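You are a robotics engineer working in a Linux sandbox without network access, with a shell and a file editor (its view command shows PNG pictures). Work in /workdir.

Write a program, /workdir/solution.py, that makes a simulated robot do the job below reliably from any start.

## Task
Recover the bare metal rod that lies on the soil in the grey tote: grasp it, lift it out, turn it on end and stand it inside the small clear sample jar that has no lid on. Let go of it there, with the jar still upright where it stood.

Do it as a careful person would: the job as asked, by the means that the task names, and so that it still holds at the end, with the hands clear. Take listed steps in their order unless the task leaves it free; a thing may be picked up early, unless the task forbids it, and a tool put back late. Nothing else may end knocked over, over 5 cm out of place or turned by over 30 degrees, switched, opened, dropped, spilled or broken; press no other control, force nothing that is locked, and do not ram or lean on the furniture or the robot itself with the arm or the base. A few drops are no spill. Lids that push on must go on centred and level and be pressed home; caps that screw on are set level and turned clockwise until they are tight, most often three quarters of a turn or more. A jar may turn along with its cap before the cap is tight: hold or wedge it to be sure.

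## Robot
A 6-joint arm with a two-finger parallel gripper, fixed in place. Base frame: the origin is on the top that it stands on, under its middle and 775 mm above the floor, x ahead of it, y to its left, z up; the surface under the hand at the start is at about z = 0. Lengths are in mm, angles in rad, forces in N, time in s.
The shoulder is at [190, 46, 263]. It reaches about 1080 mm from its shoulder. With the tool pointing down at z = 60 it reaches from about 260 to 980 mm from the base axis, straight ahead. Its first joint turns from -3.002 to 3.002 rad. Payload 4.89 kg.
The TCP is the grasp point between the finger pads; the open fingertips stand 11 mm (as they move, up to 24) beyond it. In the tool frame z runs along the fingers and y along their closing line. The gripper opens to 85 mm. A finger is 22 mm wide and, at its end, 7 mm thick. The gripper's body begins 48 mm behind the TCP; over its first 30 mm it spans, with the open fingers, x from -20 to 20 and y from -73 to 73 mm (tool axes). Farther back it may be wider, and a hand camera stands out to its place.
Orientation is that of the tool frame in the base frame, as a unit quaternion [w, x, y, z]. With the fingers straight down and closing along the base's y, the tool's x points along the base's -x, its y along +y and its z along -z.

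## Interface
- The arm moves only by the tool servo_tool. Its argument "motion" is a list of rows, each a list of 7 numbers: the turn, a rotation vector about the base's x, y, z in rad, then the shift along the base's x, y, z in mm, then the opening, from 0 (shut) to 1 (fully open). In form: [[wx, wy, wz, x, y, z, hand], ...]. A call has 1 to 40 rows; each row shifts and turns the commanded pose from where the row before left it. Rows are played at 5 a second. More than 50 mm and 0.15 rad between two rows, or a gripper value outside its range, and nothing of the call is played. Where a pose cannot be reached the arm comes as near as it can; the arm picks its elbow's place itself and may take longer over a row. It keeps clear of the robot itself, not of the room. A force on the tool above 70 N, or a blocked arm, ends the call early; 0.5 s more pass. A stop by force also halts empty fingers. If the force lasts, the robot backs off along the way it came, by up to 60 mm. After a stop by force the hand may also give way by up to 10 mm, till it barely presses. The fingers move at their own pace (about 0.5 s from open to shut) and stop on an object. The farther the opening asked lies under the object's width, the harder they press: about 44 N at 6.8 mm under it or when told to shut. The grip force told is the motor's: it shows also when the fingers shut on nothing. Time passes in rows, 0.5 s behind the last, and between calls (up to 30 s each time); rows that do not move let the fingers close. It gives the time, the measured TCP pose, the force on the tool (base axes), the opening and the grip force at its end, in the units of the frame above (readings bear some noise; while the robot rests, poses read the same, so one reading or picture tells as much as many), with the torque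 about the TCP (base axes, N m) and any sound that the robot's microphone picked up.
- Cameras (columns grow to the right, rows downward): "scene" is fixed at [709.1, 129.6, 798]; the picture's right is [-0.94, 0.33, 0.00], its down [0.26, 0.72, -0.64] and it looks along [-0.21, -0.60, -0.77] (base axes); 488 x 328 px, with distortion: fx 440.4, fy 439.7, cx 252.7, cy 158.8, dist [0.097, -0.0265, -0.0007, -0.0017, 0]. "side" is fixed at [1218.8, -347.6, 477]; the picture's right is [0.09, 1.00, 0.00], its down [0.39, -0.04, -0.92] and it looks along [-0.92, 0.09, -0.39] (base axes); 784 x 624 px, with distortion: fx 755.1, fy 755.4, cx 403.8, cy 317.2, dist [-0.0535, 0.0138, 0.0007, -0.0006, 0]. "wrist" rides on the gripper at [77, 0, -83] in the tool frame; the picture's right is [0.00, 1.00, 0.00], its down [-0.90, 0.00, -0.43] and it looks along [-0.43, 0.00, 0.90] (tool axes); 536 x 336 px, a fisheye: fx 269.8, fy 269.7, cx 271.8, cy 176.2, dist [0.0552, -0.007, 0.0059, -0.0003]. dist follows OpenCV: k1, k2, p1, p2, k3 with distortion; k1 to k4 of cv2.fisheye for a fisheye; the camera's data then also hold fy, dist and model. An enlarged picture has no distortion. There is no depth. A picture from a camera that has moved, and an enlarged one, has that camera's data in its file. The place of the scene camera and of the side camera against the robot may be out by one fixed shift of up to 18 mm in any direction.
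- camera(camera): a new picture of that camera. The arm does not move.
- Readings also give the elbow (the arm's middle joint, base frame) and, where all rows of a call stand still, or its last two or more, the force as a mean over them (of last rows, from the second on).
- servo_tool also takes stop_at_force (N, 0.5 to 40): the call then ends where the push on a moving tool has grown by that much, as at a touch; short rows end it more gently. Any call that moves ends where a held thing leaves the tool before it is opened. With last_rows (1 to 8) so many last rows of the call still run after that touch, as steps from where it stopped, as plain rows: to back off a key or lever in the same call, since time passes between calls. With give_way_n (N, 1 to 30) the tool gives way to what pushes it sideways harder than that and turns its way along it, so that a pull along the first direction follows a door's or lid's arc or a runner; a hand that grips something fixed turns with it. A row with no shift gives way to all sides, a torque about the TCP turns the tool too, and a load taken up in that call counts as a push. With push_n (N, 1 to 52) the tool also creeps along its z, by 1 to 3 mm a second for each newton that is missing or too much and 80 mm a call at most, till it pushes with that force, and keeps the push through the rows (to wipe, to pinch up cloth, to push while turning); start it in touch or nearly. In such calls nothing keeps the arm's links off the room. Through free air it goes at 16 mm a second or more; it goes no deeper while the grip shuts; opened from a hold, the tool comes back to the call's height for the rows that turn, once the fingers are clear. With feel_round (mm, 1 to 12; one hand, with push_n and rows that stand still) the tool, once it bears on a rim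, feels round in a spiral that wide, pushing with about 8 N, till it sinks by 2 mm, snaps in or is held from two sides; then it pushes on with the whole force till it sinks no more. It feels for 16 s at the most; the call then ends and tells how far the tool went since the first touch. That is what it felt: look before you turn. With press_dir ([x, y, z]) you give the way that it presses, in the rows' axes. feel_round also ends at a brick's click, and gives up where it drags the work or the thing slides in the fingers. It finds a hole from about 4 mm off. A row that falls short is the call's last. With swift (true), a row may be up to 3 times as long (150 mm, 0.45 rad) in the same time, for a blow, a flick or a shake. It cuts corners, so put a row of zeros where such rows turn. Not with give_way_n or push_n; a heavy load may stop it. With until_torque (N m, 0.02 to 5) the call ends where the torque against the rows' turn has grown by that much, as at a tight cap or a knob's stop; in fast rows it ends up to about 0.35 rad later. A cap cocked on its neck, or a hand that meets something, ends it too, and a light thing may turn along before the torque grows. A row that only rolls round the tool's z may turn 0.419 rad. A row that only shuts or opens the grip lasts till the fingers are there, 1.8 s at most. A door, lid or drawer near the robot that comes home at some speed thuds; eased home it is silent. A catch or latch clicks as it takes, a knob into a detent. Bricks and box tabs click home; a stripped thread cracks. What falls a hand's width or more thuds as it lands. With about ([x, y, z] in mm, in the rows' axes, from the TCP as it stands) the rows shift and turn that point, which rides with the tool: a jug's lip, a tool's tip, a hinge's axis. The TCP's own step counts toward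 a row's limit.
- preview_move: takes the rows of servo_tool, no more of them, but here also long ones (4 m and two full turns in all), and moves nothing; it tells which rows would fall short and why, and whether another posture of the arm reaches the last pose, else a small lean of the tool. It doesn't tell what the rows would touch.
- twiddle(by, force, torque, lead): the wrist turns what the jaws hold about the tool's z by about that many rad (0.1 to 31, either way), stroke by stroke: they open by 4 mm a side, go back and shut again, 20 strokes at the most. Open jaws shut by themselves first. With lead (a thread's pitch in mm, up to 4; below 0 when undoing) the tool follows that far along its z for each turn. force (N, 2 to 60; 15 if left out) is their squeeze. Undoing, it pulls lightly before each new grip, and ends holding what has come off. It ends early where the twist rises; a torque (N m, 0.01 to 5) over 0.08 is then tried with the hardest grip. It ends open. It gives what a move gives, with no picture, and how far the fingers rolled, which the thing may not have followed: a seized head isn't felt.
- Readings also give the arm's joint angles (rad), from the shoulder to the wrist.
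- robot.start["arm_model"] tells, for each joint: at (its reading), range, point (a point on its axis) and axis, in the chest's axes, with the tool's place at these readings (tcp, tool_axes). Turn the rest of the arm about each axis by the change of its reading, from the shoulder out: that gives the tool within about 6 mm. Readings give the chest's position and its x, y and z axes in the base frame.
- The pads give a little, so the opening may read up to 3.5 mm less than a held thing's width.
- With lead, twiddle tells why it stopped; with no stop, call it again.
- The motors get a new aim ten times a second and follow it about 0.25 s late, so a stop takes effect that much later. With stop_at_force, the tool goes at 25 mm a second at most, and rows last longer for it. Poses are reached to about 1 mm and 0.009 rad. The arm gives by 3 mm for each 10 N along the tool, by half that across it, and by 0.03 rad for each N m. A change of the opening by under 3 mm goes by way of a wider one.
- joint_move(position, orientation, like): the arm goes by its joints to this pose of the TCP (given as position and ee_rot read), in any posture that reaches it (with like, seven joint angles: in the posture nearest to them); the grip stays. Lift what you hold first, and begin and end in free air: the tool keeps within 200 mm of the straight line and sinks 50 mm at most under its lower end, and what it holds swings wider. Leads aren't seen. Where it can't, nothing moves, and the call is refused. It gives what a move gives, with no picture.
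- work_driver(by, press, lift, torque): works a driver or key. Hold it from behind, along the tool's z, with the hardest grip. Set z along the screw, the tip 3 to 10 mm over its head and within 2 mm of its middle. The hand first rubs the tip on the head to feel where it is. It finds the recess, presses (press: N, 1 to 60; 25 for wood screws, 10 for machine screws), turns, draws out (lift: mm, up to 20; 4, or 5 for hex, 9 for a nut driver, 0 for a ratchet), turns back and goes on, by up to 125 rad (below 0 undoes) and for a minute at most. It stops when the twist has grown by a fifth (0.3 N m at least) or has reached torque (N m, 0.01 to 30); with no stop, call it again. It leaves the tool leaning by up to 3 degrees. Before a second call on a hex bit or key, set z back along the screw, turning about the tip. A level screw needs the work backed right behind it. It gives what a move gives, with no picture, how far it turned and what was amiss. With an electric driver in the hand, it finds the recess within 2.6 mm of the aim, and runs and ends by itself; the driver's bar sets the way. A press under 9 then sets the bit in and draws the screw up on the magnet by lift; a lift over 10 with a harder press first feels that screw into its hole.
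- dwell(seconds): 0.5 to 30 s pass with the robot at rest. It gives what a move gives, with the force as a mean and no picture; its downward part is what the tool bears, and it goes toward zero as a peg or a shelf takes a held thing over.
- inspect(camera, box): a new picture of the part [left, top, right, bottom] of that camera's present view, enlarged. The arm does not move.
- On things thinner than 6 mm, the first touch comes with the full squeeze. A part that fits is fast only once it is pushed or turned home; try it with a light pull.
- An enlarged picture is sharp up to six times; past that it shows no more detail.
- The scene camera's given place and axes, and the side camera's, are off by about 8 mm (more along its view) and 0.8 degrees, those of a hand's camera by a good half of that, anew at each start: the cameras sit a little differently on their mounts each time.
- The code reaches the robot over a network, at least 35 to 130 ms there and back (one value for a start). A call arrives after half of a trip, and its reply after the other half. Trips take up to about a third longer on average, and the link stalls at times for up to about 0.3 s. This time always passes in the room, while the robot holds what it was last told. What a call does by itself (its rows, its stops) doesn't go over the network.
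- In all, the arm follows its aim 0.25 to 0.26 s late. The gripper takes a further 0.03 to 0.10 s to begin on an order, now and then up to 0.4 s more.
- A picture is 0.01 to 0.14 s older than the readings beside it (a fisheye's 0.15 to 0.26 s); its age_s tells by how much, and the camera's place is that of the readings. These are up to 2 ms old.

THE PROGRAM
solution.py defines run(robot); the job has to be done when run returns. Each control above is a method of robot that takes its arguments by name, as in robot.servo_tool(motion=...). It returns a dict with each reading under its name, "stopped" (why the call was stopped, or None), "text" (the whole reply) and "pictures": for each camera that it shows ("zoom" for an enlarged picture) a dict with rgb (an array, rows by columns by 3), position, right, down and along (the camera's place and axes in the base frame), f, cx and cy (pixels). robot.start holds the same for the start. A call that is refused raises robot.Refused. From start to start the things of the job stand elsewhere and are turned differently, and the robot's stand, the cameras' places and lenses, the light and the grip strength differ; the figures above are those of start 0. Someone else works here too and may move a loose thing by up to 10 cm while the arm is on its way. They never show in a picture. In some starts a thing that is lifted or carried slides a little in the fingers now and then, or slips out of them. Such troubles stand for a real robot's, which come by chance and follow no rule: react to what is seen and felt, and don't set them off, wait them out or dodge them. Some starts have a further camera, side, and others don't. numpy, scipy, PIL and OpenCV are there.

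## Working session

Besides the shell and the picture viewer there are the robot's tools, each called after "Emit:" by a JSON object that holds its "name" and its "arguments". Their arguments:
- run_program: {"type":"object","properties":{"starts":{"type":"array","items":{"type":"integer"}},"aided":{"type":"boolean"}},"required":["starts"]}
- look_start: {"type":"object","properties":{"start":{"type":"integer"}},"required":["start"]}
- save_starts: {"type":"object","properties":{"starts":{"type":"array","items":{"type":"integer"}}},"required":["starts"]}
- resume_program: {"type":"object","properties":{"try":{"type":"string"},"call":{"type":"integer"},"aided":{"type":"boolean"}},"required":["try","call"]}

Start 0 reads:
t: 0.0
position: [355.7, -435.4, 334.3]
ee_rot: [0.0, 0.0, 1.0, 0.0]
force: [0.9, -0.4, 0.0]
wrist_torque: [-0.04, -0.02, 0.02]
width: 85.4
finger_force: 0.1
joint angles: [-1.232, 0.077, 0.0, 1.778, 1.857, 1.571, -1.232]
elbow: [75.0, -30.5, 686.7]
chest position: [0.1, -0.1, 262.9]
chest axes: [[1.0, 0.0004, 0.0], [-0.0004, 1.0, 0.0], [0.0, 0.0, 1.0]]
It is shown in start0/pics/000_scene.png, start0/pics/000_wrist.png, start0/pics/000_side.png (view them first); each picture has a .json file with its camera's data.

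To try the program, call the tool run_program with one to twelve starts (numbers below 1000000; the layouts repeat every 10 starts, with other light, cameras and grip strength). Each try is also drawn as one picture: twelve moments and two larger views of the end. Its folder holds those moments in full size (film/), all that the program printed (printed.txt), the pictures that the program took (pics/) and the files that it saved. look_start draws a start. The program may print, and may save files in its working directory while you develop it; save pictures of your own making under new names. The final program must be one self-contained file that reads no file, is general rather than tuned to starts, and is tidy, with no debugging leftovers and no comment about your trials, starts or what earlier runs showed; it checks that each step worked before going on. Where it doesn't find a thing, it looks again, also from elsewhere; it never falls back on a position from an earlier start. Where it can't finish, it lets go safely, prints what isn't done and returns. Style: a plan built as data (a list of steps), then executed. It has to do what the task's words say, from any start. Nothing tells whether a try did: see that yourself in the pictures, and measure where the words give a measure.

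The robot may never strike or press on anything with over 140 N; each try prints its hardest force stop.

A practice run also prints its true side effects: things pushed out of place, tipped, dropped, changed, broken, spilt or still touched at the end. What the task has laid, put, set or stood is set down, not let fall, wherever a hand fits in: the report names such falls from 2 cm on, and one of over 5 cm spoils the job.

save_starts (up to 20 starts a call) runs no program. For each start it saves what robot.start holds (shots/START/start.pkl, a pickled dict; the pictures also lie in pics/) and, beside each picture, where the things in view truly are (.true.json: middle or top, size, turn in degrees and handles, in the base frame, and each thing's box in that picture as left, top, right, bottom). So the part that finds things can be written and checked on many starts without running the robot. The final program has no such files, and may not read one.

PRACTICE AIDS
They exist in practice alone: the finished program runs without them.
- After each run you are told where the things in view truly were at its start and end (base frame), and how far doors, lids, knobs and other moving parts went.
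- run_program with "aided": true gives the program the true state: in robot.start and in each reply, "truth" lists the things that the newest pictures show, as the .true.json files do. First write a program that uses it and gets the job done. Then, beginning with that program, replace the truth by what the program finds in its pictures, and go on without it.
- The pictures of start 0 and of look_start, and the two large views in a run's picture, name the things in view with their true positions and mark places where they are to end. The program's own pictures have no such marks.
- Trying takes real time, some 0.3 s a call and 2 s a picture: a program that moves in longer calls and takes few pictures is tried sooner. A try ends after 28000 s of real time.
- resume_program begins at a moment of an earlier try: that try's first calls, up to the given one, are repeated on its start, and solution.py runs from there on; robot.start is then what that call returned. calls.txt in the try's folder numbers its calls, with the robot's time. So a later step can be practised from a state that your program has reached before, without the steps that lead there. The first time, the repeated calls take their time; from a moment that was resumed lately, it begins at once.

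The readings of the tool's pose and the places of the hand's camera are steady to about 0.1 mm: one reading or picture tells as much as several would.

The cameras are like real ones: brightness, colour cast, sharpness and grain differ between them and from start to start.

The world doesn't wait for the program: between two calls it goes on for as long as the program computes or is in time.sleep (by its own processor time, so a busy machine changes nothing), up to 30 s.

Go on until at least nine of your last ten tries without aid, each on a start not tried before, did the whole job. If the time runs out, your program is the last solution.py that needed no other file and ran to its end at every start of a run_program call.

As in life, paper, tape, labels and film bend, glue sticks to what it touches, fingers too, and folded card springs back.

```bash
cd /workdir; ls -laR . | head -50; cat start0/pics/*.json; nproc; free -g; python3 -c "import cv2, numpy, scipy; print(cv2.__version__, numpy.__version__, scipy.__version__)"; pip list 2>/dev/null
```

```text
.:
total 16
drwxr-xr-x  4 agent agent 4096 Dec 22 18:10 .
drwxr-xr-x 22 root  root  4096 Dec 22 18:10 ..
drwxr-xr-x  2 agent agent 4096 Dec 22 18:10 pics
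drwxr-xr-x  3 agent agent 4096 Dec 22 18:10 start0

./pics:
total 8
drwxr-xr-x 2 agent agent 4096 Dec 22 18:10 .
drwxr-xr-x 4 agent agent 4096 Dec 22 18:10 ..

./start0:
total 12
drwxr-xr-x 3 agent agent 4096 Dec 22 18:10 .
drwxr-xr-x 4 agent agent 4096 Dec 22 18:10 ..
drwxr-xr-x 2 agent agent 4096 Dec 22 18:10 pics

./start0/pics:
total 1100
drwxr-xr-x 2 agent agent   4096 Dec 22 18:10 .
drwxr-xr-x 3 agent agent   4096 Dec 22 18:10 ..
-rw-r--r-- 1 agent agent    273 Jan  1  1970 000_scene.json
-rw-r--r-- 1 agent agent 247432 Jan  1  1970 000_scene.png
-rw-r--r-- 1 agent agent    275 Jan  1  1970 000_side.json
-rw-r--r-- 1 agent agent 642802 Jan  1  1970 000_side.png
-rw-r--r-- 1 agent agent    270 Jan  1  1970 000_wrist.json
-rw-r--r-- 1 agent agent 208916 Jan  1  1970 000_wrist.png
{"position": [709.1, 129.6, 798.0], "right": [-0.9433, 0.332, 0.0], "down": [0.2552, 0.7249, -0.6398], "along": [-0.2125, -0.6035, -0.7685], "f": 440.4, "cx": 252.7, "cy": 158.8, "fy": 439.7, "dist": [0.097, -0.0265, -0.0007, -0.0017, 0], "model": "radial", "age_s": 0.102}{"position": [1218.8, -347.6, 477.0], "right": [0.0942, 0.9956, 0.0], "down": [0.3885, -0.0368, -0.9207], "along": [-0.9166, 0.0867, -0.3902], "f": 755.1, "cx": 403.8, "cy": 317.2, "fy": 755.4, "dist": [-0.0535, 0.0138, 0.0007, -0.0006, 0], "model": "radial", "age_s": 0.101}{"position": [278.4, -435.8, 418.2], "right": [-0.0017, 1.0, -0.001], "down": [0.9025, 0.0019, 0.4308], "along": [0.4308, -0.0002, -0.9025], "f": 269.8, "cx": 271.8, "cy": 176.2, "fy": 269.7, "dist": [0.0552, -0.007, 0.0059, -0.0003], "model": "fisheye", "age_s": 0.205}2
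               total        used        free      shared  buff/cache   available
Mem:               3           0           3           0           0           3
Swap:              0           0           0
4.12.0 2.3.5 1.16.1
```

View /workdir/start0/pics/000_scene.png

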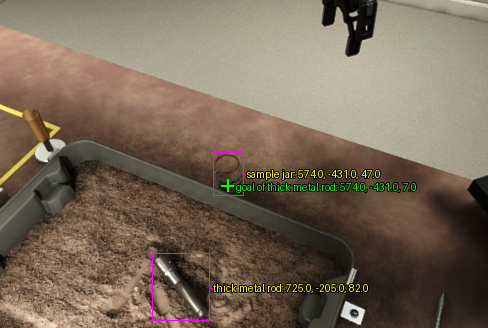

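View /workdir/start0/pics/000_wrist.png

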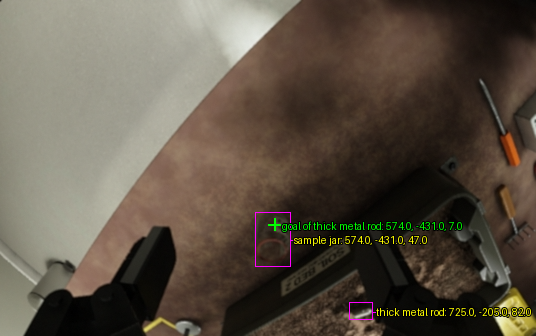

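View /workdir/start0/pics/000_side.png

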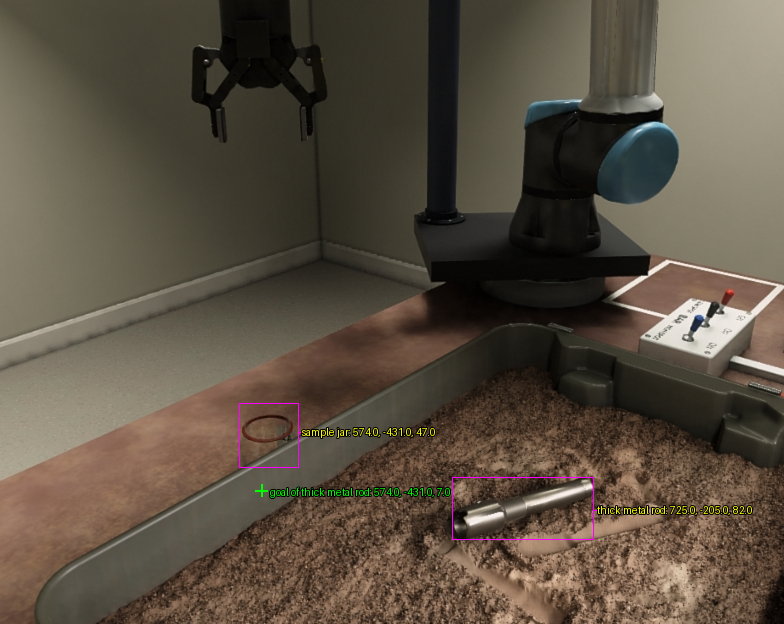

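Emit:
{"name": "save_starts", "arguments": {"starts": [0,1,2,3,4,5,6,7,8,9,10,11,12,13,14,15,16,17,18,19]}}

```text
shots/0: start.pkl, pics/000_scene.true.json, pics/000_wrist.true.json, pics/000_side.true.json
shots/1: start.pkl, pics/000_scene.true.json, pics/000_wrist.true.json, pics/000_side.true.json
shots/2: start.pkl, pics/000_scene.true.json, pics/000_wrist.true.json, pics/000_side.true.json
shots/3: start.pkl, pics/000_scene.true.json, pics/000_wrist.true.json, pics/000_side.true.json
shots/4: start.pkl, pics/000_scene.true.json, pics/000_wrist.true.json, pics/000_side.true.json
shots/5: start.pkl, pics/000_scene.true.json, pics/000_wrist.true.json, pics/000_side.true.json
shots/6: start.pkl, pics/000_scene.true.json, pics/000_wrist.true.json, pics/000_side.true.json
shots/7: start.pkl, pics/000_scene.true.json, pics/000_wrist.true.json, pics/000_side.true.json
shots/8: start.pkl, pics/000_scene.true.json, pics/000_wrist.true.json, pics/000_side.true.json
shots/9: start.pkl, pics/000_scene.true.json, pics/000_wrist.true.json, pics/000_side.true.json
shots/10: start.pkl, pics/000_scene.true.json, pics/000_wrist.true.json, pics/000_side.true.json
shots/11: start.pkl, pics/000_scene.true.json, pics/000_wrist.true.json, pics/000_side.true.json
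shots/12: start.pkl, pics/000_scene.true.json, pics/000_wrist.true.json, pics/000_side.true.json
shots/13: start.pkl, pics/000_scene.true.json, pics/000_wrist.true.json, pics/000_side.true.json
shots/14: start.pkl, pics/000_scene.true.json, pics/000_wrist.true.json, pics/000_side.true.json
shots/15: start.pkl, pics/000_scene.true.json, pics/000_wrist.true.json, pics/000_side.true.json
shots/16: start.pkl, pics/000_scene.true.json, pics/000_wrist.true.json, pics/000_side.true.json
shots/17: start.pkl, pics/000_scene.true.json, pics/000_wrist.true.json, pics/000_side.true.json
shots/18: start.pkl, pics/000_scene.true.json, pics/000_wrist.true.json, pics/000_side.true.json
shots/19: start.pkl, pics/000_scene.true.json, pics/000_wrist.true.json, pics/000_side.true.json
```

```bash
cd /workdir; ls shots/0 shots/0/pics; cat shots/0/pics/*.true.json; python3 -c "
import pickle
d=pickle.load(open('shots/0/start.pkl','rb'))
for k,v in d.items():
    if k=='pictures':
        for c,p in v.items(): print(c,{a:(b if a!='rgb' else b.shape) for a,b in p.items()})
    else: print(k,v)
"
```

```text
shots/0:
pics
start.pkl

shots/0/pics:
000_scene.json
000_scene.png
000_scene.true.json
000_side.json
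000_side.png
000_side.true.json
000_wrist.json
000_wrist.png
000_wrist.true.json
{"time_s": 0.0, "things": [{"name": "thick metal rod", "centre": [725.0, -205.0, 82.0], "size": [25.0, 25.0, 129.0], "yaw": 17.0, "tilt": 88, "foot_top_z": [62.0, 102.0], "box": [152, 253, 209, 320]}, {"name": "sample jar", "centre": [574.0, -431.0, 47.0], "size": [60.0, 60.0, 93.0], "yaw": -169.0, "tilt": 0, "foot_top_z": [0.0, 93.0], "box": [213, 152, 243, 195]}]}{"time_s": 0.0, "things": [{"name": "thick metal rod", "centre": [725.0, -205.0, 82.0], "size": [25.0, 25.0, 129.0], "yaw": 17.0, "tilt": 88, "foot_top_z": [62.0, 102.0], "box": [452, 477, 593, 539]}, {"name": "sample jar", "centre": [574.0, -431.0, 47.0], "size": [60.0, 60.0, 93.0], "yaw": -169.0, "tilt": 0, "foot_top_z": [0.0, 93.0], "box": [239, 403, 298, 467]}]}{"time_s": 0.0, "things": [{"name": "thick metal rod", "centre": [725.0, -205.0, 82.0], "size": [25.0, 25.0, 129.0], "yaw": 17.0, "tilt": 88, "foot_top_z": [62.0, 102.0], "box": [349, 302, 372, 319]}, {"name": "sample jar", "centre": [574.0, -431.0, 47.0], "size": [60.0, 60.0, 93.0], "yaw": -169.0, "tilt": 0, "foot_top_z": [0.0, 93.0], "box": [255, 212, 290, 266]}]}stopped None
text t: 0.0
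position: [355.7, -435.4, 334.3]
ee_rot: [0.0, 0.0, 1.0, 0.0]
force: [0.9, -0.4, 0.0]
wrist_torque: [-0.04, -0.02, 0.02]
width: 85.4
finger_force: 0.1
joint angles: [-1.232, 0.077, 0.0, 1.778, 1.857, 1.571, -1.232]
elbow: [75.0, -30.5, 686.7]
chest position: [0.1, -0.1, 262.9]
chest axes: [[1.0, 0.0004, 0.0], [-0.0004, 1.0, 0.0], [0.0, 0.0, 1.0]]
t 0.0
position [355.7, -435.4, 334.3]
ee_rot [0.0, 0.0, 1.0, 0.0]
force [0.9, -0.4, 0.0]
wrist_torque [-0.04, -0.02, 0.02]
width 85.4
finger_force 0.1
joint angles [-1.232, 0.077, 0.0, 1.778, 1.857, 1.571, -1.232]
elbow [75.0, -30.5, 686.7]
chest position [0.1, -0.1, 262.9]
chest axes [[1.0, 0.0004, 0.0], [-0.0004, 1.0, 0.0], [0.0, 0.0, 1.0]]
scene {'position': array([709.1, 129.6, 798. ]), 'right': array([-0.9433,  0.332 ,  0.    ]), 'down': array([ 0.2552,  0.7249, -0.6398]), 'along': array([-0.2125, -0.6035, -0.7685]), 'f': 440.4, 'cx': 252.7, 'cy': 158.8, 'fy': 439.7, 'dist': array([ 0.097 , -0.0265, -0.0007, -0.0017,  0.    ]), 'model': 'radial', 'age_s': 0.102, 'rgb': (328, 488, 3)}
wrist {'position': array([ 278.4, -435.8,  418.2]), 'right': array([-0.0017,  1.    , -0.001 ]), 'down': array([0.9025, 0.0019, 0.4308]), 'along': array([ 4.308e-01, -2.000e-04, -9.025e-01]), 'f': 269.8, 'cx': 271.8, 'cy': 176.2, 'fy': 269.7, 'dist': array([ 0.0552, -0.007 ,  0.0059, -0.0003]), 'model': 'fisheye', 'age_s': 0.205, 'rgb': (336, 536, 3)}
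side {'position': array([1218.8, -347.6,  477. ]), 'right': array([0.0942, 0.9956, 0.    ]), 'down': array([ 0.3885, -0.0368, -0.9207]), 'along': array([-0.9166,  0.0867, -0.3902]), 'f': 755.1, 'cx': 403.8, 'cy': 317.2, 'fy': 755.4, 'dist': array([-0.0535,  0.0138,  0.0007, -0.0006,  0.    ]), 'model': 'radial', 'age_s': 0.101, 'rgb': (624, 784, 3)}
arm_model {'at': [-1.23203, 0.07732, 0.0, 1.77901, 1.85651, 1.5708, -1.23255], 'range': [[-2.96706, 2.96706], [-1.65806, 1.95477], [0.0, 0.0], [0.03491, 2.86234], [-1.15192, 4.76475], [-2.96706, 2.96706], [-3.05433, 3.05433]], 'point': [[60.0, 0.0, 0.0], [190.2, 45.9, 0.0], [190.2, 45.9, 0.0], [77.5, -28.6, 423.8], [202.5, -383.4, 313.3], [322.3, -341.2, 313.3], [355.5, -435.5, 213.3]], 'axis': [[0.0, 0.0, 1.0], [0.9432, 0.3323, 0.0], [0.0, 0.0, 0.0], [0.9432, 0.3323, 0.0], [-0.9432, -0.3323, 0.0], [-0.3323, 0.9432, 0.0], [0.0, 0.0, -1.0]], 'slides': [False, False, False, False, False, False, False], 'tcp': [355.5, -435.5, 71.3], 'tool_axes': [[-1.0, -0.0004, 0.0], [-0.0004, 1.0, 0.0], [0.0, 0.0, -1.0]]}
```

```bash
cd /workdir; python3 -c "
import pickle,json,glob
for s in range(20):
    d=pickle.load(open(f'shots/{s}/start.pkl','rb'))
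    print(s,d['position'],d['ee_rot'],{c:(p['rgb'].shape[:2],[round(x) for x in p['position']],round(p['f'])) for c,p in d['pictures'].items()})
    seen={}
    for f in sorted(glob.glob(f'shots/{s}/pics/*.true.json')):
        t=json.load(open(f))
        print('    ',f.split('_')[-1],json.dumps(t)[:700])
" | head -90
```

```text
0 [355.7, -435.4, 334.3] [0.0, 0.0, 1.0, 0.0] {'scene': ((328, 488), [709, 130, 798], 440), 'wrist': ((336, 536), [278, -436, 418], 270), 'side': ((624, 784), [1219, -348, 477], 755)}
     scene.true.json {"time_s": 0.0, "things": [{"name": "thick metal rod", "centre": [725.0, -205.0, 82.0], "size": [25.0, 25.0, 129.0], "yaw": 17.0, "tilt": 88, "foot_top_z": [62.0, 102.0], "box": [152, 253, 209, 320]}, {"name": "sample jar", "centre": [574.0, -431.0, 47.0], "size": [60.0, 60.0, 93.0], "yaw": -169.0, "tilt": 0, "foot_top_z": [0.0, 93.0], "box": [213, 152, 243, 195]}]}
     side.true.json {"time_s": 0.0, "things": [{"name": "thick metal rod", "centre": [725.0, -205.0, 82.0], "size": [25.0, 25.0, 129.0], "yaw": 17.0, "tilt": 88, "foot_top_z": [62.0, 102.0], "box": [452, 477, 593, 539]}, {"name": "sample jar", "centre": [574.0, -431.0, 47.0], "size": [60.0, 60.0, 93.0], "yaw": -169.0, "tilt": 0, "foot_top_z": [0.0, 93.0], "box": [239, 403, 298, 467]}]}
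     wrist.true.json {"time_s": 0.0, "things": [{"name": "thick metal rod", "centre": [725.0, -205.0, 82.0], "size": [25.0, 25.0, 129.0], "yaw": 17.0, "tilt": 88, "foot_top_z": [62.0, 102.0], "box": [349, 302, 372, 319]}, {"name": "sample jar", "centre": [574.0, -431.0, 47.0], "size": [60.0, 60.0, 93.0], "yaw": -169.0, "tilt": 0, "foot_top_z": [0.0, 93.0], "box": [255, 212, 290, 266]}]}
1 [505.3, -75.5, 321.6] [0.0, 0.0, 1.0, 0.0] {'scene': ((328, 488), [19, -741, 678], 376), 'wrist': ((336, 536), [428, -76, 405], 270), 'side': ((624, 784), [1020, 216, 469], 752)}
     scene.true.json {"time_s": 0.0, "things": [{"name": "thick metal rod", "centre": [690.0, -169.0, 82.0], "size": [25.0, 25.0, 129.0], "yaw": 17.0, "tilt": 88, "foot_top_z": [62.0, 102.0], "box": [208, 137, 255, 149]}, {"name": "sample jar", "centre": [485.0, -633.0, 47.0], "size": [60.0, 60.0, 93.0], "yaw": 31.0, "tilt": 0, "foot_top_z": [0.0, 93.0], "box": [336, 263, 375, 319]}, {"name": "soil probe", "centre": [325.0, 43.0, 10.0], "size": [220.0, 24.0, 21.0], "yaw": 45.0, "tilt": 0, "foot_top_z": [0.0, 21.0], "box": [60, 174, 86, 237]}, {"name": "high spot switch", "centre": [319.0, 148.0, 65.0], "moves": "turns", "axis": [-0.71, 0.71, 0.0], "pivot": [315.0, 144.0, 50.0], "now": 18.0, "shut_open": [-18.0, 
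     side.true.json {"time_s": 0.0, "things": [{"name": "thick metal rod", "centre": [690.0, -169.0, 82.0], "size": [25.0, 25.0, 129.0], "yaw": 17.0, "tilt": 88, "foot_top_z": [62.0, 102.0], "box": [254, 509, 411, 575]}, {"name": "sample jar", "centre": [485.0, -633.0, 47.0], "size": [60.0, 60.0, 93.0], "yaw": 31.0, "tilt": 0, "foot_top_z": [0.0, 93.0], "box": [192, 320, 239, 394]}, {"name": "soil probe", "centre": [325.0, 43.0, 10.0], "size": [220.0, 24.0, 21.0], "yaw": 45.0, "tilt": 0, "foot_top_z": [0.0, 21.0], "box": [700, 457, 809, 599]}, {"name": "high spot switch", "centre": [319.0, 148.0, 65.0], "moves": "turns", "axis": [-0.71, 0.71, 0.0], "pivot": [315.0, 144.0, 50.0], "now": 18.0, "shut_open": [-18.0
     wrist.true.json {"time_s": 0.0, "things": [{"name": "thick metal rod", "centre": [690.0, -169.0, 82.0], "size": [25.0, 25.0, 129.0], "yaw": 17.0, "tilt": 88, "foot_top_z": [62.0, 102.0], "box": [195, 218, 255, 253]}, {"name": "sample jar", "centre": [485.0, -633.0, 47.0], "size": [60.0, 60.0, 93.0], "yaw": 31.0, "tilt": 0, "foot_top_z": [0.0, 93.0], "box": [-37, 101, 16, 144]}, {"name": "soil probe", "centre": [325.0, 43.0, 10.0], "size": [220.0, 24.0, 21.0], "yaw": 45.0, "tilt": 0, "foot_top_z": [0.0, 21.0], "box": [303, -65, 409, 52]}, {"name": "high spot switch", "centre": [319.0, 148.0, 65.0], "moves": "turns", "axis": [-0.71, 0.71, 0.0], "pivot": [315.0, 144.0, 50.0], "now": 18.0, "shut_open": [-18.0, 
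2 [436.7, -153.3, 321.1] [0.0, -0.001, 1.0, 0.0] {'scene': ((328, 488), [667, -883, 592], 394), 'wrist': ((336, 536), [363, -153, 397], 270), 'side': ((624, 784), [1218, -367, 497], 806)}
     scene.true.json {"time_s": 0.0, "things": [{"name": "thick metal rod", "centre": [690.0, -169.0, 82.0], "size": [25.0, 25.0, 129.0], "yaw": 17.0, "tilt": 88, "foot_top_z": [62.0, 102.0], "box": [317, 156, 347, 197]}, {"name": "sample jar", "centre": [592.0, -495.0, 47.0], "size": [60.0, 60.0, 93.0], "yaw": 173.0, "tilt": 0, "foot_top_z": [0.0, 93.0], "box": [234, 277, 274, 328]}, {"name": "soil probe", "centre": [325.0, 43.0, 10.0], "size": [220.0, 24.0, 21.0], "yaw": 45.0, "tilt": 0, "foot_top_z": [0.0, 21.0], "box": [163, 130, 211, 150]}, {"name": "high spot switch", "centre": [319.0, 148.0, 65.0], "moves": "turns", "axis": [-0.71, 0.71, 0.0], "pivot": [315.0, 144.0, 50.0], "now": 18.0, "shut_open": [-18.
     side.true.json {"time_s": 0.0, "things": [{"name": "thick metal rod", "centre": [690.0, -169.0, 82.0], "size": [25.0, 25.0, 129.0], "yaw": 17.0, "tilt": 88, "foot_top_z": [62.0, 102.0], "box": [515, 475, 654, 536]}, {"name": "sample jar", "centre": [592.0, -495.0, 47.0], "size": [60.0, 60.0, 93.0], "yaw": 173.0, "tilt": 0, "foot_top_z": [0.0, 93.0], "box": [178, 431, 247, 532]}, {"name": "soil probe", "centre": [325.0, 43.0, 10.0], "size": [220.0, 24.0, 21.0], "yaw": 45.0, "tilt": 0, "foot_top_z": [0.0, 21.0]}, {"name": "high spot switch", "centre": [319.0, 148.0, 65.0], "moves": "turns", "axis": [-0.71, 0.71, 0.0], "pivot": [315.0, 144.0, 50.0], "now": 18.0, "shut_open": [-18.0, 18.0], "box": [732, 311, 7
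     wrist.true.json {"time_s": 0.0, "things": [{"name": "thick metal rod", "centre": [690.0, -169.0, 82.0], "size": [25.0, 25.0, 129.0], "yaw": 17.0, "tilt": 88, "foot_top_z": [62.0, 102.0], "box": [225, 254, 301, 287]}, {"name": "sample jar", "centre": [592.0, -495.0, 47.0], "size": [60.0, 60.0, 93.0], "yaw": 173.0, "tilt": 0, "foot_top_z": [0.0, 93.0], "box": [64, 181, 113, 233]}, {"name": "soil probe", "centre": [325.0, 43.0, 10.0], "size": [220.0, 24.0, 21.0], "yaw": 45.0, "tilt": 0, "foot_top_z": [0.0, 21.0], "box": [356, -13, 444, 103]}, {"name": "high spot switch", "centre": [319.0, 148.0, 65.0], "moves": "turns", "axis": [-0.71, 0.71, 0.0], "pivot": [315.0, 144.0, 50.0], "now": 18.0, "shut_open": [-18.0
3 [482.1, -399.5, 352.5] [0.0, 0.0, 1.0, 0.0] {'scene': ((328, 488), [881, -829, 753], 322), 'wrist': ((336, 536), [405, -400, 437], 270), 'side': ((624, 784), [1304, -245, 540], 738)}
     scene.true.json {"time_s": 0.0, "things": [{"name": "thick metal rod", "centre": [654.0, -134.0, 82.0], "size": [25.0, 25.0, 129.0], "yaw": 17.0, "tilt": 88, "foot_top_z": [62.0, 102.0], "box": [310, 131, 321, 164]}, {"name": "sample jar", "centre": [659.0, -621.0, 47.0], "size": [60.0, 60.0, 93.0], "yaw": 28.0, "tilt": 0, "foot_top_z": [0.0, 93.0], "box": [202, 267, 232, 309]}]}
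     side.true.json {"time_s": 0.0, "things": [{"name": "thick metal rod", "centre": [654.0, -134.0, 82.0], "size": [25.0, 25.0, 129.0], "yaw": 17.0, "tilt": 88, "foot_top_z": [62.0, 102.0], "box": [531, 456, 653, 490]}, {"name": "sample jar", "centre": [659.0, -621.0, 47.0], "size": [60.0, 60.0, 93.0], "yaw": 28.0, "tilt": 0, "foot_top_z": [0.0, 93.0], "box": [124, 416, 185, 509]}]}
     wrist.true.json {"time_s": 0.0, "things": [{"name": "thick metal rod", "centre": [654.0, -134.0, 82.0], "size": [25.0, 25.0, 129.0], "yaw": 17.0, "tilt": 88, "foot_top_z": [62.0, 102.0], "box": [388, 200, 457, 236]}, {"name": "sample jar", "centre": [659.0, -621.0, 47.0], "size": [60.0, 60.0, 93.0], "yaw": 28.0, "tilt": 0, "foot_top_z": [0.0, 93.0], "box": [131, 184, 175, 235]}]}
4 [538.6, -67.4, 316.2] [0.0, 0.0, 1.0, 0.0] {'scene': ((328, 488), [829, -737, 786], 393), 'wrist': ((336, 536), [462, -68, 400], 270), 'side': ((624, 784), [1256, -236, 358], 806)}
     scene.true.json {"time_s": 0.0, "things": [{"name": "thick metal rod", "centre": [690.0, -169.0, 82.0], "size": [25.0, 25.0, 129.0], "yaw": 17.0, "tilt": 88, "foot_top_z": [62.0, 102.0], "box": [357, 175, 375, 225]}, {"name": "sample jar", "centre": [468.0, -600.0, 47.0], "size": [60.0, 60.0, 93.0], "yaw": -72.0, "tilt": 0, "foot_top_z": [0.0, 93.0], "box": [133, 264, 171, 311]}, {"name": "hand rake", "centre": [529.0, 169.0, 21.0], "size": [196.0, 80.0, 42.0], "yaw": 45.0, "tilt": 0, "foot_top_z": [0.0, 42.0], "box": [395, 96, 406, 107]}, {"name": "soil probe", "centre": [325.0, 43.0, 10.0], "size": [220.0, 24.0, 21.0], "yaw": 45.0, "tilt": 0, "foot_top_z": [0.0, 21.0], "box": [253, 101, 326, 110]}, {"name
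     side.true.json {"time_s": 0.0, "things": [{"name": "thick metal rod", "centre": [690.0, -169.0, 82.0], "size": [25.0, 25.0, 129.0], "yaw": 17.0, "tilt": 88, "foot_top_z": [62.0, 102.0], "box": [472, 512, 642, 558]}, {"name": "sample jar", "centre": [468.0, -600.0, 47.0], "size": [60.0, 60.0, 93.0], "yaw": -72.0, "tilt": 0, "foot_top_z": [0.0, 93.0], "box": [102, 403, 163, 497]}, {"name": "hand rake", "centre": [529.0, 169.0, 21.0], "size": [196.0, 80.0, 42.0], "yaw": 45.0, "tilt": 0, "foot_top_z": [0.0, 42.0]}, {"name": "soil probe", "centre": [325.0, 43.0, 10.0], "size": [220.0, 24.0, 21.0], "yaw": 45.0, "tilt": 0, "foot_top_z": [0.0, 21.0]}, {"name": "high spot switch", "centre": [319.0, 148.0, 65.0], "m
     wrist.true.json {"time_s": 0.0, "things": [{"name": "thick metal rod", "centre": [690.0, -169.0, 82.0], "size": [25.0, 25.0, 129.0], "yaw": 17.0, "tilt": 88, "foot_top_z": [62.0, 102.0], "box": [176, 204, 245, 240]}, {"name": "sample jar", "centre": [468.0, -600.0, 47.0], "size": [60.0, 60.0, 93.0], "yaw": -72.0, "tilt": 0, "foot_top_z": [0.0, 93.0], "box": [-41, 72, 16, 120]}, {"name": "hand rake", "centre": [529.0, 169.0, 21.0], "size": [196.0, 80.0, 42.0], "yaw": 45.0, "tilt": 0, "foot_top_z": [0.0, 42.0], "box": [379, 58, 471, 173]}, {"name": "soil probe", "centre": [325.0, 43.0, 10.0], "size": [220.0, 24.0, 21.0], "yaw": 45.0, "tilt": 0, "foot_top_z": [0.0, 21.0], "box": [296, -87, 407, 31]}, {"name": 
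5 [443.2, 80.1, 388.8] [0.0, 0.0, 1.0, 0.0] {'scene': ((328, 488), [1013, -177, 872], 404), 'wrist': ((336, 536), [366, 80, 473], 270), 'side': ((624, 784), [-18, -853, 416], 806)}
     scene.true.json {"time_s": 0.0, "things": [{"name": "thick metal rod", "centre": [690.0, -169.0, 82.0], "size": [25.0, 25.0, 129.0], "yaw": 17.0, "tilt": 88, "foot_top_z": [62.0, 102.0], "box": [249, 252, 314, 275]}, {"name": "sample jar", "centre": [579.0, -577.0, 47.0], "size": [60.0, 60.0, 93.0], "yaw": 89.0, "tilt": 0, "foot_top_z": [0.0, 93.0], "box": [99, 180, 132, 218]}, {"name": "high spot switch", "centre": [319.0, 148.0, 65.0], "moves": "turns", "axis": [-0.71, 0.71, 0.0], "pivot": [315.0, 144.0, 50.0], "now": 18.0, "shut_open": [-18.0, 18.0], "box": [420, 139, 434, 150]}, {"name": "light bar switch", "centre": [276.0, 191.0, 65.0], "moves": "turns", "axis": [-0.71, 0.71, 0.0], "pivot": [272.0, 18
     side.true.json {"time_s": 0.0, "things": [{"name": "thick metal rod", "centre": [690.0, -169.0, 82.0], "size": [25.0, 25.0, 129.0], "yaw": 17.0, "tilt": 88, "foot_top_z": [62.0, 102.0], "box": [367, 350, 465, 372]}, {"name": "sample jar", "centre": [579.0, -577.0, 47.0], "size": [60.0, 60.0, 93.0], "yaw": 89.0, "tilt": 0, "foot_top_z": [0.0, 93.0], "box": [626, 471, 704, 595]}, {"name": "high spot switch", "centre": [319.0, 148.0, 65.0], "moves": "turns", "axis": [-0.71, 0.71, 0.0], "pivot": [315.0, 144.0, 50.0], "now": 18.0, "shut_open": [-18.0, 18.0], "box": [20, 366, 34, 400]}, {"name": "light bar switch", "centre": [276.0, 191.0, 65.0], "moves": "turns", "axis": [-0.71, 0.71, 0.0], "pivot": [272.0, 187
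     wrist.true.json {"time_s": 0.0, "things": [{"name": "thick metal rod", "centre": [690.0, -169.0, 82.0], "size": [25.0, 25.0, 129.0], "yaw": 17.0, "tilt": 88, "foot_top_z": [62.0, 102.0], "box": [117, 233, 132, 248]}, {"name": "sample jar", "centre": [579.0, -577.0, 47.0], "size": [60.0, 60.0, 93.0], "yaw": 89.0, "tilt": 0, "foot_top_z": [0.0, 93.0], "box": [-12, 158, 24, 195]}, {"name": "high spot switch", "centre": [319.0, 148.0, 65.0], "moves": "turns", "axis": [-0.71, 0.71, 0.0], "pivot": [315.0, 144.0, 50.0], "now": 18.0, "shut_open": [-18.0, 18.0], "box": [307, 14, 326, 27]}, {"name": "light bar switch", "centre": [276.0, 191.0, 65.0], "moves": "turns", "axis": [-0.71, 0.71, 0.0], "pivot": [272.0, 187.
6 [614.0, 188.2, 395.4] [0.0, 0.0, 1.0, 0.0] {'scene': ((328, 488), [1039, -303, 879], 411), 'wrist': ((336, 536), [537, 188, 480], 270), 'side': ((624, 784), [-111, -544, 509], 806)}
     scene.true.json {"time_s": 0.0, "things": [{"name": "thick metal rod", "centre": [725.0, -205.0, 82.0], "size": [25.0, 25.0, 129.0], "yaw": 17.0, "tilt": 88, "foot_top_z": [62.0, 102.0], "box": [213, 234, 268, 281]}, {"name": "sample jar", "centre": [520.0, -434.0, 47.0], "size": [60.0, 60.0, 93.0], "yaw": 120.0, "tilt": 0, "foot_top_z": [0.0, 93.0], "box": [99, 195, 134, 234]}, {"name": "hand rake", "centre": [564.0, 133.0, 21.0], "size": [196.0, 80.0, 42.0], "yaw": 45.0, "tilt": 0, "foot_top_z": [0.0, 42.0], "box": [311, 153, 393, 198]}, {"name": "dusting brush", "centre": [513.0, 251.0, 8.0], "size": [220.0, 51.0, 17.0], "yaw": 45.0, "tilt": 0, "foot_top_z": [0.0, 17.0], "handles": [[467.0, 205.0, 8.0]],
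     side.true.json {"time_s": 0.0, "things": [{"name": "thick metal rod", "centre": [725.0, -205.0, 82.0], "size": [25.0, 25.0, 129.0], "yaw": 17.0, "tilt": 88, "foot_top_z": [62.0, 102.0], "box": [432, 344, 539, 365]}, {"name": "sample jar", "centre": [520.0, -434.0, 47.0], "size": [60.0, 60.0, 93.0], "yaw": 120.0, "tilt": 0, "foot_top_z": [0.0, 93.0], "box": [591, 468, 665, 583]}, {"name": "hand rake", "centre": [564.0, 133.0, 21.0], "size": [196.0, 80.0, 42.0], "yaw": 45.0, "tilt": 0, "foot_top_z": [0.0, 42.0], "box": [155, 343, 215, 444]}, {"name": "dusting brush", "centre": [513.0, 251.0, 8.0], "size": [220.0, 51.0, 17.0], "yaw": 45.0, "tilt": 0, "foot_top_z": [0.0, 17.0], "handles": [[467.0, 205.0, 8.0]]
     wrist.true.json {"time_s": 0.0, "things": [{"name": "thick metal rod", "centre": [725.0, -205.0, 82.0], "size": [25.0, 25.0, 129.0], "yaw": 17.0, "tilt": 88, "foot_top_z": [62.0, 102.0], "box": [50, 159, 98, 194]}, {"name": "sample jar", "centre": [520.0, -434.0, 47.0], "size": [60.0, 60.0, 93.0], "yaw": 120.0, "tilt": 0, "foot_top_z": [0.0, 93.0], "box": [-33, 64, 16, 107]}, {"name": "hand rake", "centre": [564.0, 133.0, 21.0], "size": [196.0, 80.0, 42.0], "yaw": 45.0, "tilt": 0, "foot_top_z": [0.0, 42.0], "box": [189, 27, 299, 130]}, {"name": "dusting brush", "centre": [513.0, 251.0, 8.0], "size": [220.0, 51.0, 17.0], "yaw": 45.0, "tilt": 0, "foot_top_z": [0.0, 17.0], "handles": [[467.0, 205.0, 8.0]], "bo
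7 [459.6, -63.3, 340.1] [0.0, -0.002, 1.0, -0.001] {'scene': ((328, 488), [1061, -147, 809], 373), 'wrist': ((336, 536), [382, -63, 424], 270), 'side': ((624, 784), [732, -1043, 522], 710)}
     scene.true.json {"time_s": 0.0, "things": [{"name": "thick metal rod", "centre": [725.0, -205.0, 82.0], "size": [25.0, 25.0, 129.0], "yaw": 17.0, "tilt": 88, "foot_top_z": [62.0, 102.0], "box": [254, 258, 319, 272]}, {"name": "sample jar", "centre": [596.0, -640.0, 47.0], "size": [60.0, 60.0, 93.0], "yaw": 41.0, "tilt": 0, "foot_top_z": [0.0, 93.0], "box": [127, 150, 156, 188]}, {"name": "high spot switch", "centre": [354.0, 112.0, 65.0], "moves": "turns", "axis": [-0.71, 0.71, 0.0], "pivot": [351.0, 109.0, 50.0], "now": 18.0, "shut_open": [-18.0, 18.0], "box": [452, 177, 468, 188]}, {"name": "soil probe", "centre": [361.0, 7.0, 10.0], "size": [220.0, 24.0, 21.0], "yaw": 45.0, "tilt": 0, "foot_top_z": [0.0,
< truncated lines 31-42 >
....0], "size": [25.0, 25.0, 129.0], "yaw": 17.0, "tilt": 88, "foot_top_z": [62.0, 102.0], "box": [232, 251, 302, 272]}, {"name": "sample jar", "centre": [574.0, -431.0, 47.0], "size": [60.0, 60.0, 93.0], "yaw": -169.0, "tilt": 0, "foot_top_z": [0.0, 93.0], "box": [169, 172, 198, 206]}]}
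     side.true.json {"time_s": 0.0, "things": [{"name": "thick metal rod", "centre": [725.0, -205.0, 82.0], "size": [25.0, 25.0, 129.0], "yaw": 17.0, "tilt": 88, "foot_top_z": [62.0, 102.0], "box": [549, 418, 612, 486]}, {"name": "sample jar", "centre": [574.0, -431.0, 47.0], "size": [60.0, 60.0, 93.0], "yaw": -169.0, "tilt": 0, "foot_top_z": [0.0, 93.0], "box": [304, 511, 384, 646]}]}
     wrist.true.json {"time_s": 0.0, "things": [{"name": "thick metal rod", "centre": [725.0, -205.0, 82.0], "size": [25.0, 25.0, 129.0], "yaw": 17.0, "tilt": 88, "foot_top_z": [62.0, 102.0], "box": [323, 206, 399, 245]}, {"name": "sample jar", "centre": [574.0, -431.0, 47.0], "size": [60.0, 60.0, 93.0], "yaw": -169.0, "tilt": 0, "foot_top_z": [0.0, 93.0], "box": [202, 105, 246, 154]}]}
11 [414.9, -357.1, 378.0] [0.0, 0.0, 1.0, 0.0] {'scene': ((328, 488), [768, -723, 860], 364), 'wrist': ((336, 536), [338, -358, 462], 270), 'side': ((624, 784), [1098, 169, 373], 806)}
     scene.true.json {"time_s": 0.0, "things": [{"name": "thick metal rod", "centre": [690.0, -170.0, 82.0], "size": [25.0, 25.0, 129.0], "yaw": 17.0, "tilt": 88, "foot_top_z": [62.0, 102.0], "box": [347, 155, 361, 200]}, {"name": "sample jar", "centre": [485.0, -634.0, 47.0], "size": [60.0, 60.0, 93.0], "yaw": 31.0, "tilt": 0, "foot_top_z": [0.0, 93.0], "box": [156, 266, 189, 304]}]}
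     side.true.json {"time_s": 0.0, "things": [{"name": "thick metal rod", "centre": [690.0, -170.0, 82.0], "size": [25.0, 25.0, 129.0], "yaw": 17.0, "tilt": 88, "foot_top_z": [62.0, 102.0], "box": [267, 514, 445, 571]}, {"name": "sample jar", "centre": [485.0, -634.0, 47.0], "size": [60.0, 60.0, 93.0], "yaw": 31.0, "tilt": 0, "foot_top_z": [0.0, 93.0], "box": [152, 362, 202, 421]}]}
     wrist.true.json {"time_s": 0.0, "things": [{"name": "thick metal rod", "centre": [690.0, -170.0, 82.0], "size": [25.0, 25.0, 129.0], "yaw": 17.0, "tilt": 88, "foot_top_z": [62.0, 102.0], "box": [336, 253, 365, 273]}, {"name": "sample jar", "centre": [485.0, -634.0, 47.0], "size": [60.0, 60.0, 93.0], "yaw": 31.0, "tilt": 0, "foot_top_z": [0.0, 93.0], "box": [93, 125, 143, 171]}]}
12 [605.4, -154.9, 401.1] [0.0, 0.0, 1.0, 0.0] {'scene': ((328, 488), [967, -92, 792], 369), 'wrist': ((336, 536), [528, -156, 485], 270), 'side': ((624, 784), [221, -894, 337], 724)}
     scene.true.json {"time_s": 0.0, "things": [{"name": "thick metal rod", "centre": [690.0, -169.0, 82.0], "size": [25.0, 25.0, 129.0], "yaw": 17.0, "tilt": 88, "foot_top_z": [62.0, 102.0], "box": [236, 248, 302, 263]}, {"name": "sample jar", "centre": [592.0, -495.0, 47.0], "size": [60.0, 60.0, 93.0], "yaw": 173.0, "tilt": 0, "foot_top_z": [0.0, 93.0], "box": [144, 155, 174, 194]}]}
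     side.true.json {"time_s": 0.0, "things": [{"name": "thick metal rod", "centre": [690.0, -169.0, 82.0], "size": [25.0, 25.0, 129.0], "yaw": 17.0, "tilt": 88, "foot_top_z": [62.0, 102.0], "box": [384, 390, 478, 413]}, {"name": "sample jar", "centre": [592.0, -495.0, 47.0], "size": [60.0, 60.0, 93.0], "yaw": 173.0, "tilt": 0, "foot_top_z": [0.0, 93.0], "box": [508, 493, 586, 629]}]}
     wrist.true.json {"time_s": 0.0, "things": [{"name": "thick metal rod", "centre": [690.0, -169.0, 82.0], "size": [25.0, 25.0, 129.0], "yaw": 17.0, "tilt": 88, "foot_top_z": [62.0, 102.0], "box": [222, 141, 300, 180]}, {"name": "sample jar", "centre": [592.0, -495.0, 47.0], "size": [60.0, 60.0, 93.0], "yaw": 173.0, "tilt": 0, "foot_top_z": [0.0, 93.0], "box": [60, 83, 113, 125]}]}
13 [252.8, -418.6, 375.8] [0.0, 0.0, 1.0, 0.0] {'scene': ((328, 488), [1007, -589, 827], 363), 'wrist': ((336, 536), [176, -418, 460], 270), 'side': ((624, 784), [1165, 92, 463], 706)}
     scene.true.json {"time_s": 0.0, "things": [{"name": "thick metal rod", "centre": [654.0, -134.0, 82.0], "size": [25.0, 25.0, 129.0], "yaw": 17.0, "tilt": 88, "foot_top_z": [62.0, 102.0], "box": [337, 162, 373, 199]}, {"name": "sample jar", "centre": [659.0, -621.0, 47.0], "size": [60.0, 60.0, 93.0], "yaw": 28.0, "tilt": 0, "foot_top_z": [0.0, 93.0], "box": [151, 255, 185, 296]}]}
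     side.true.json {"time_s": 0.0, "things": [{"name": "thick metal rod", "centre": [654.0, -134.0, 82.0], "size": [25.0, 25.0, 129.0], "yaw": 17.0, "tilt": 88, "foot_top_z": [62.0, 102.0], "box": [427, 469, 571, 513]}, {"name": "sample jar", "centre": [659.0, -621.0, 47.0], "size": [60.0, 60.0, 93.0], "yaw": 28.0, "tilt": 0, "foot_top_z": [0.0, 93.0], "box": [122, 366, 172, 418]}]}
     wrist.true.json {"time_s": 0.0, "things": [{"name": "thick metal rod", "centre": [654.0, -134.0, 82.0], "size": [25.0, 25.0, 129.0], "yaw": 17.0, "tilt": 88, "foot_top_z": [62.0, 102.0]}, {"name": "sample jar", "centre": [659.0, -621.0, 47.0], "size": [60.0, 60.0, 93.0], "yaw": 28.0, "tilt": 0, "foot_top_z": [0.0, 93.0], "box": [168, 267, 202, 310]}]}
14 [525.6, -192.0, 318.0] [0.0, -0.001, 1.0, 0.0] {'scene': ((328, 488), [931, -438, 859], 387), 'wrist': ((336, 536), [448, -193, 402], 270), 'side': ((624, 784), [265, -1019, 416], 710)}
     scene.true.json {"time_s": 0.0, "things": [{"name": "thick metal rod", "centre": [690.0, -169.0, 82.0], "size": [25.0, 25.0, 129.0], "yaw": 17.0, "tilt": 88, "foot_top_z": [62.0, 102.0], "box": [324, 230, 380, 272]}, {"name": "sample jar", "centre": [468.0, -600.0, 47.0], "size": [60.0, 60.0, 93.0], "yaw": -72.0, "tilt": 0, "foot_top_z": [0.0, 93.0], "box": [119, 180, 153, 219]}, {"name": "soil probe", "centre": [325.0, 43.0, 10.0], "size": [220.0, 24.0, 21.0], "yaw": 45.0, "tilt": 0, "foot_top_z": [0.0, 21.0], "box": [338, 101, 416, 140]}]}
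     side.true.json {"time_s": 0.0, "things": [{"name": "thick metal rod", "centre": [690.0, -169.0, 82.0], "size": [25.0, 25.0, 129.0], "yaw": 17.0, "tilt": 88, "foot_top_z": [62.0, 102.0], "box": [502, 309, 582, 345]}, {"name": "sample jar", "centre": [468.0, -600.0, 47.0], "size": [60.0, 60.0, 93.0], "yaw": -72.0, "tilt": 0, "foot_top_z": [0.0, 93.0], "box": [474, 506, 557, 648]}, {"name": "soil probe", "centre": [325.0, 43.0, 10.0], "size": [220.0, 24.0, 21.0], "yaw": 45.0, "tilt": 0, "foot_top_z": [0.0, 21.0], "box": [211, 318, 310, 368]}]}
     wrist.true.json {"time_s": 0.0, "things": [{"name": "thick metal rod", "centre": [690.0, -169.0, 82.0], "size": [25.0, 25.0, 129.0], "yaw": 17.0, "tilt": 88, "foot_top_z": [62.0, 102.0], "box": [242, 208, 330, 249]}, {"name": "sample jar", "centre": [468.0, -600.0, 47.0], "size": [60.0, 60.0, 93.0], "yaw": -72.0, "tilt": 0, "foot_top_z": [0.0, 93.0], "box": [-4, 65, 60, 116]}, {"name": "soil probe", "centre": [325.0, 43.0, 10.0], "size": [220.0, 24.0, 21.0], "yaw": 45.0, "tilt": 0, "foot_top_z": [0.0, 21.0], "box": [382, -72, 473, 49]}]}
15 [525.9, -132.2, 314.2] [0.0, 0.0, 1.0, 0.0] {'scene': ((328, 488), [-121, -809, 942], 446), 'wrist': ((336, 536), [449, -132, 398], 270), 'side': ((624, 784), [677, 371, 523], 764)}
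     scene.true.json {"time_s": 0.0, "things": [{"name": "thick metal rod", "centre": [690.0, -169.0, 82.0], "size": [25.0, 25.0, 129.0], "yaw": 17.0, "tilt": 88, "foot_top_z": [62.0, 102.0], "box": [216, 152, 259, 165]}, {"name": "sample jar", "centre": [579.0, -577.0, 47.0], "size": [60.0, 60.0, 93.0], "yaw": 89.0, "tilt": 0, "foot_top_z": [0.0, 93.0], "box": [327, 233, 354, 272]}, {"name": "soil probe", "centre": [325.0, 43.0, 10.0], "size": [220.0, 24.0, 21.0], "yaw": 45.0, "tilt": 0, "foot_top_z": [0.0, 21.0], "box": [93, 187, 107, 247]}, {"name": "hand rake", "centre": [529.0, 169.0, 21.0], "size": [196.0, 80.0, 42.0], "yaw": 45.0, "tilt": 0, "foot_top_z": [0.0, 42.0], "box": [112, 135, 138, 184]}, {"name"
     side.true.json {"time_s": 0.0, "things": [{"name": "thick metal rod", "centre": [690.0, -169.0, 82.0], "size": [25.0, 25.0, 129.0], "yaw": 17.0, "tilt": 88, "foot_top_z": [62.0, 102.0], "box": [235, 489, 316, 599]}, {"name": "sample jar", "centre": [579.0, -577.0, 47.0], "size": [60.0, 60.0, 93.0], "yaw": 89.0, "tilt": 0, "foot_top_z": [0.0, 93.0], "box": [329, 326, 373, 402]}, {"name": "soil probe", "centre": [325.0, 43.0, 10.0], "size": [220.0, 24.0, 21.0], "yaw": 45.0, "tilt": 0, "foot_top_z": [0.0, 21.0]}, {"name": "hand rake", "centre": [529.0, 169.0, 21.0], "size": [196.0, 80.0, 42.0], "yaw": 45.0, "tilt": 0, "foot_top_z": [0.0, 42.0]}, {"name": "high spot switch", "centre": [319.0, 148.0, 65.0], "mo
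     wrist.true.json {"time_s": 0.0, "things": [{"name": "thick metal rod", "centre": [690.0, -169.0, 82.0], "size": [25.0, 25.0, 129.0], "yaw": 17.0, "tilt": 88, "foot_top_z": [62.0, 102.0], "box": [202, 206, 290, 249]}, {"name": "sample jar", "centre": [579.0, -577.0, 47.0], "size": [60.0, 60.0, 93.0], "yaw": 89.0, "tilt": 0, "foot_top_z": [0.0, 93.0], "box": [-2, 126, 53, 173]}, {"name": "soil probe", "centre": [325.0, 43.0, 10.0], "size": [220.0, 24.0, 21.0], "yaw": 45.0, "tilt": 0, "foot_top_z": [0.0, 21.0], "box": [347, -90, 452, 37]}, {"name": "hand rake", "centre": [529.0, 169.0, 21.0], "size": [196.0, 80.0, 42.0], "yaw": 45.0, "tilt": 0, "foot_top_z": [0.0, 42.0], "box": [422, 61, 504, 175]}, {"name": "
16 [385.0, -493.4, 400.7] [0.0, 0.0, 1.0, 0.0] {'scene': ((328, 488), [817, 311, 1094], 446), 'wrist': ((336, 536), [308, -493, 485], 270), 'side': ((624, 784), [678, 378, 512], 806)}
     scene.true.json {"time_s": 0.0, "things": [{"name": "thick metal rod", "centre": [725.0, -205.0, 82.0], "size": [25.0, 25.0, 129.0], "yaw": 17.0, "tilt": 88, "foot_top_z": [62.0, 102.0], "box": [179, 237, 221, 279]}, {"name": "sample jar", "centre": [521.0, -434.0, 47.0], "size": [60.0, 60.0, 93.0], "yaw": 120.0, "tilt": 0, "foot_top_z": [0.0, 93.0], "box": [229, 155, 250, 187]}]}
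     side.true.json {"time_s": 0.0, "things": [{"name": "thick metal rod", "centre": [725.0, -205.0, 82.0], "size": [25.0, 25.0, 129.0], "yaw": 17.0, "tilt": 88, "foot_top_z": [62.0, 102.0], "box": [182, 472, 259, 580]}, {"name": "sample jar", "centre": [521.0, -434.0, 47.0], "size": [60.0, 60.0, 93.0], "yaw": 120.0, "tilt": 0, "foot_top_z": [0.0, 93.0], "box": [382, 365, 434, 428]}]}
     wrist.true.json {"time_s": 0.0, "things": [{"name": "thick metal rod", "centre": [725.0, -205.0, 82.0], "size": [25.0, 25.0, 129.0], "yaw": 17.0, "tilt": 88, "foot_top_z": [62.0, 102.0], "box": [415, 251, 429, 262]}, {"name": "sample jar", "centre": [521.0, -434.0, 47.0], "size": [60.0, 60.0, 93.0], "yaw": 120.0, "tilt": 0, "foot_top_z": [0.0, 93.0], "box": [288, 153, 322, 197]}]}
17 [223.7, -593.5, 333.1] [0.0, 0.0, 1.0, 0.0] {'scene': ((328, 488), [624, -1049, 692], 386), 'wrist': ((336, 536), [147, -594, 417], 270), 'side': ((624, 784), [1242, -267, 512], 736)}
     scene.true.json {"time_s": 0.0, "things": [{"name": "thick metal rod", "centre": [725.0, -205.0, 82.0], "size": [25.0, 25.0, 129.0], "yaw": 17.0, "tilt": 88, "foot_top_z": [62.0, 102.0], "box": [360, 146, 387, 182]}, {"name": "sample jar", "centre": [595.0, -641.0, 47.0], "size": [60.0, 60.0, 93.0], "yaw": 41.0, "tilt": 0, "foot_top_z": [0.0, 93.0], "box": [272, 285, 308, 329]}]}
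     side.true.json {"time_s": 0.0, "things": [{"name": "thick metal rod", "centre": [725.0, -205.0, 82.0], "size": [25.0, 25.0, 129.0], "yaw": 17.0, "tilt": 88, "foot_top_z": [62.0, 102.0], "box": [486, 494, 636, 539]}, {"name": "sample jar", "centre": [595.0, -641.0, 47.0], "size": [60.0, 60.0, 93.0], "yaw": 41.0, "tilt": 0, "foot_top_z": [0.0, 93.0], "box": [125, 379, 187, 473]}]}
     wrist.true.json {"time_s": 0.0, "things": [{"name": "thick metal rod", "centre": [725.0, -205.0, 82.0], "size": [25.0, 25.0, 129.0], "yaw": 17.0, "tilt": 88, "foot_top_z": [62.0, 102.0]}, {"name": "sample jar", "centre": [595.0, -641.0, 47.0], "size": [60.0, 60.0, 93.0], "yaw": 41.0, "tilt": 0, "foot_top_z": [0.0, 93.0], "box": [229, 269, 260, 318]}]}
18 [546.5, -202.7, 317.0] [0.0, -0.001, 1.0, 0.0] {'scene': ((328, 488), [952, -489, 733], 442), 'wrist': ((336, 536), [469, -203, 401], 270), 'side': ((624, 784), [45, -683, 430], 774)}
     scene.true.json {"time_s": 0.0, "things": [{"name": "thick metal rod", "centre": [690.0, -169.0, 82.0], "size": [25.0, 25.0, 129.0], "yaw": 17.0, "tilt": 88, "foot_top_z": [62.0, 102.0], "box": [309, 223, 362, 284]}, {"name": "sample jar", "centre": [559.0, -434.0, 47.0], "size": [60.0, 60.0, 93.0], "yaw": -17.0, "tilt": 0, "foot_top_z": [0.0, 93.0], "box": [141, 244, 182, 299]}]}
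     side.true.json {"time_s": 0.0, "things": [{"name": "thick metal rod", "centre": [690.0, -169.0, 82.0], "size": [25.0, 25.0, 129.0], "yaw": 17.0, "tilt": 88, "foot_top_z": [62.0, 102.0], "box": [378, 360, 492, 390]}, {"name": "sample jar", "centre": [559.0, -434.0, 47.0], "size": [60.0, 60.0, 93.0], "yaw": -17.0, "tilt": 0, "foot_top_z": [0.0, 93.0], "box": [541, 479, 621, 609]}]}
     wrist.true.json {"time_s": 0.0, "things": [{"name": "thick metal rod", "centre": [690.0, -169.0, 82.0], "size": [25.0, 25.0, 129.0], "yaw": 17.0, "tilt": 88, "foot_top_z": [62.0, 102.0], "box": [251, 198, 341, 242]}, {"name": "sample jar", "centre": [559.0, -434.0, 47.0], "size": [60.0, 60.0, 93.0], "yaw": -17.0, "tilt": 0, "foot_top_z": [0.0, 93.0], "box": [86, 102, 147, 155]}]}
19 [171.6, -517.2, 381.4] [0.0, 0.0, 1.0, 0.0] {'scene': ((328, 488), [903, -1137, 714], 374), 'wrist': ((336, 536), [94, -517, 465], 270), 'side': ((624, 784), [520, 676, 627], 806)}
     scene.true.json {"time_s": 0.0, "things": [{"name": "thick metal rod", "centre": [725.0, -205.0, 82.0], "size": [25.0, 25.0, 129.0], "yaw": 17.0, "tilt": 88, "foot_top_z": [62.0, 102.0], "box": [358, 127, 370, 156]}, {"name": "sample jar", "centre": [815.0, -685.0, 47.0], "size": [60.0, 60.0, 93.0], "yaw": -64.0, "tilt": 0, "foot_top_z": [0.0, 93.0], "box": [316, 264, 350, 314]}]}
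     side.true.json {"time_s": 0.0, "things": [{"name": "thick metal rod", "centre": [725.0, -205.0, 82.0], "size": [25.0, 25.0, 129.0], "yaw": 17.0, "tilt": 88, "foot_top_z": [62.0, 102.0], "box": [228, 436, 265, 504]}, {"name": "sample jar", "centre": [815.0, -685.0, 47.0], "size": [60.0, 60.0, 93.0], "yaw": -64.0, "tilt": 0, "foot_top_z": [0.0, 93.0], "box": [231, 321, 264, 355]}]}
     wrist.true.json {"time_s": 0.0, "things": [{"name": "thick metal rod", "centre": [725.0, -205.0, 82.0], "size": [25.0, 25.0, 129.0], "yaw": 17.0, "tilt": 88, "foot_top_z": [62.0, 102.0], "box": [366, 324, 381, 337]}, {"name": "sample jar", "centre": [815.0, -685.0, 47.0], "size": [60.0, 60.0, 93.0], "yaw": -64.0, "tilt": 0, "foot_top_z": [0.0, 93.0], "box": [203, 320, 228, 341]}]}
```

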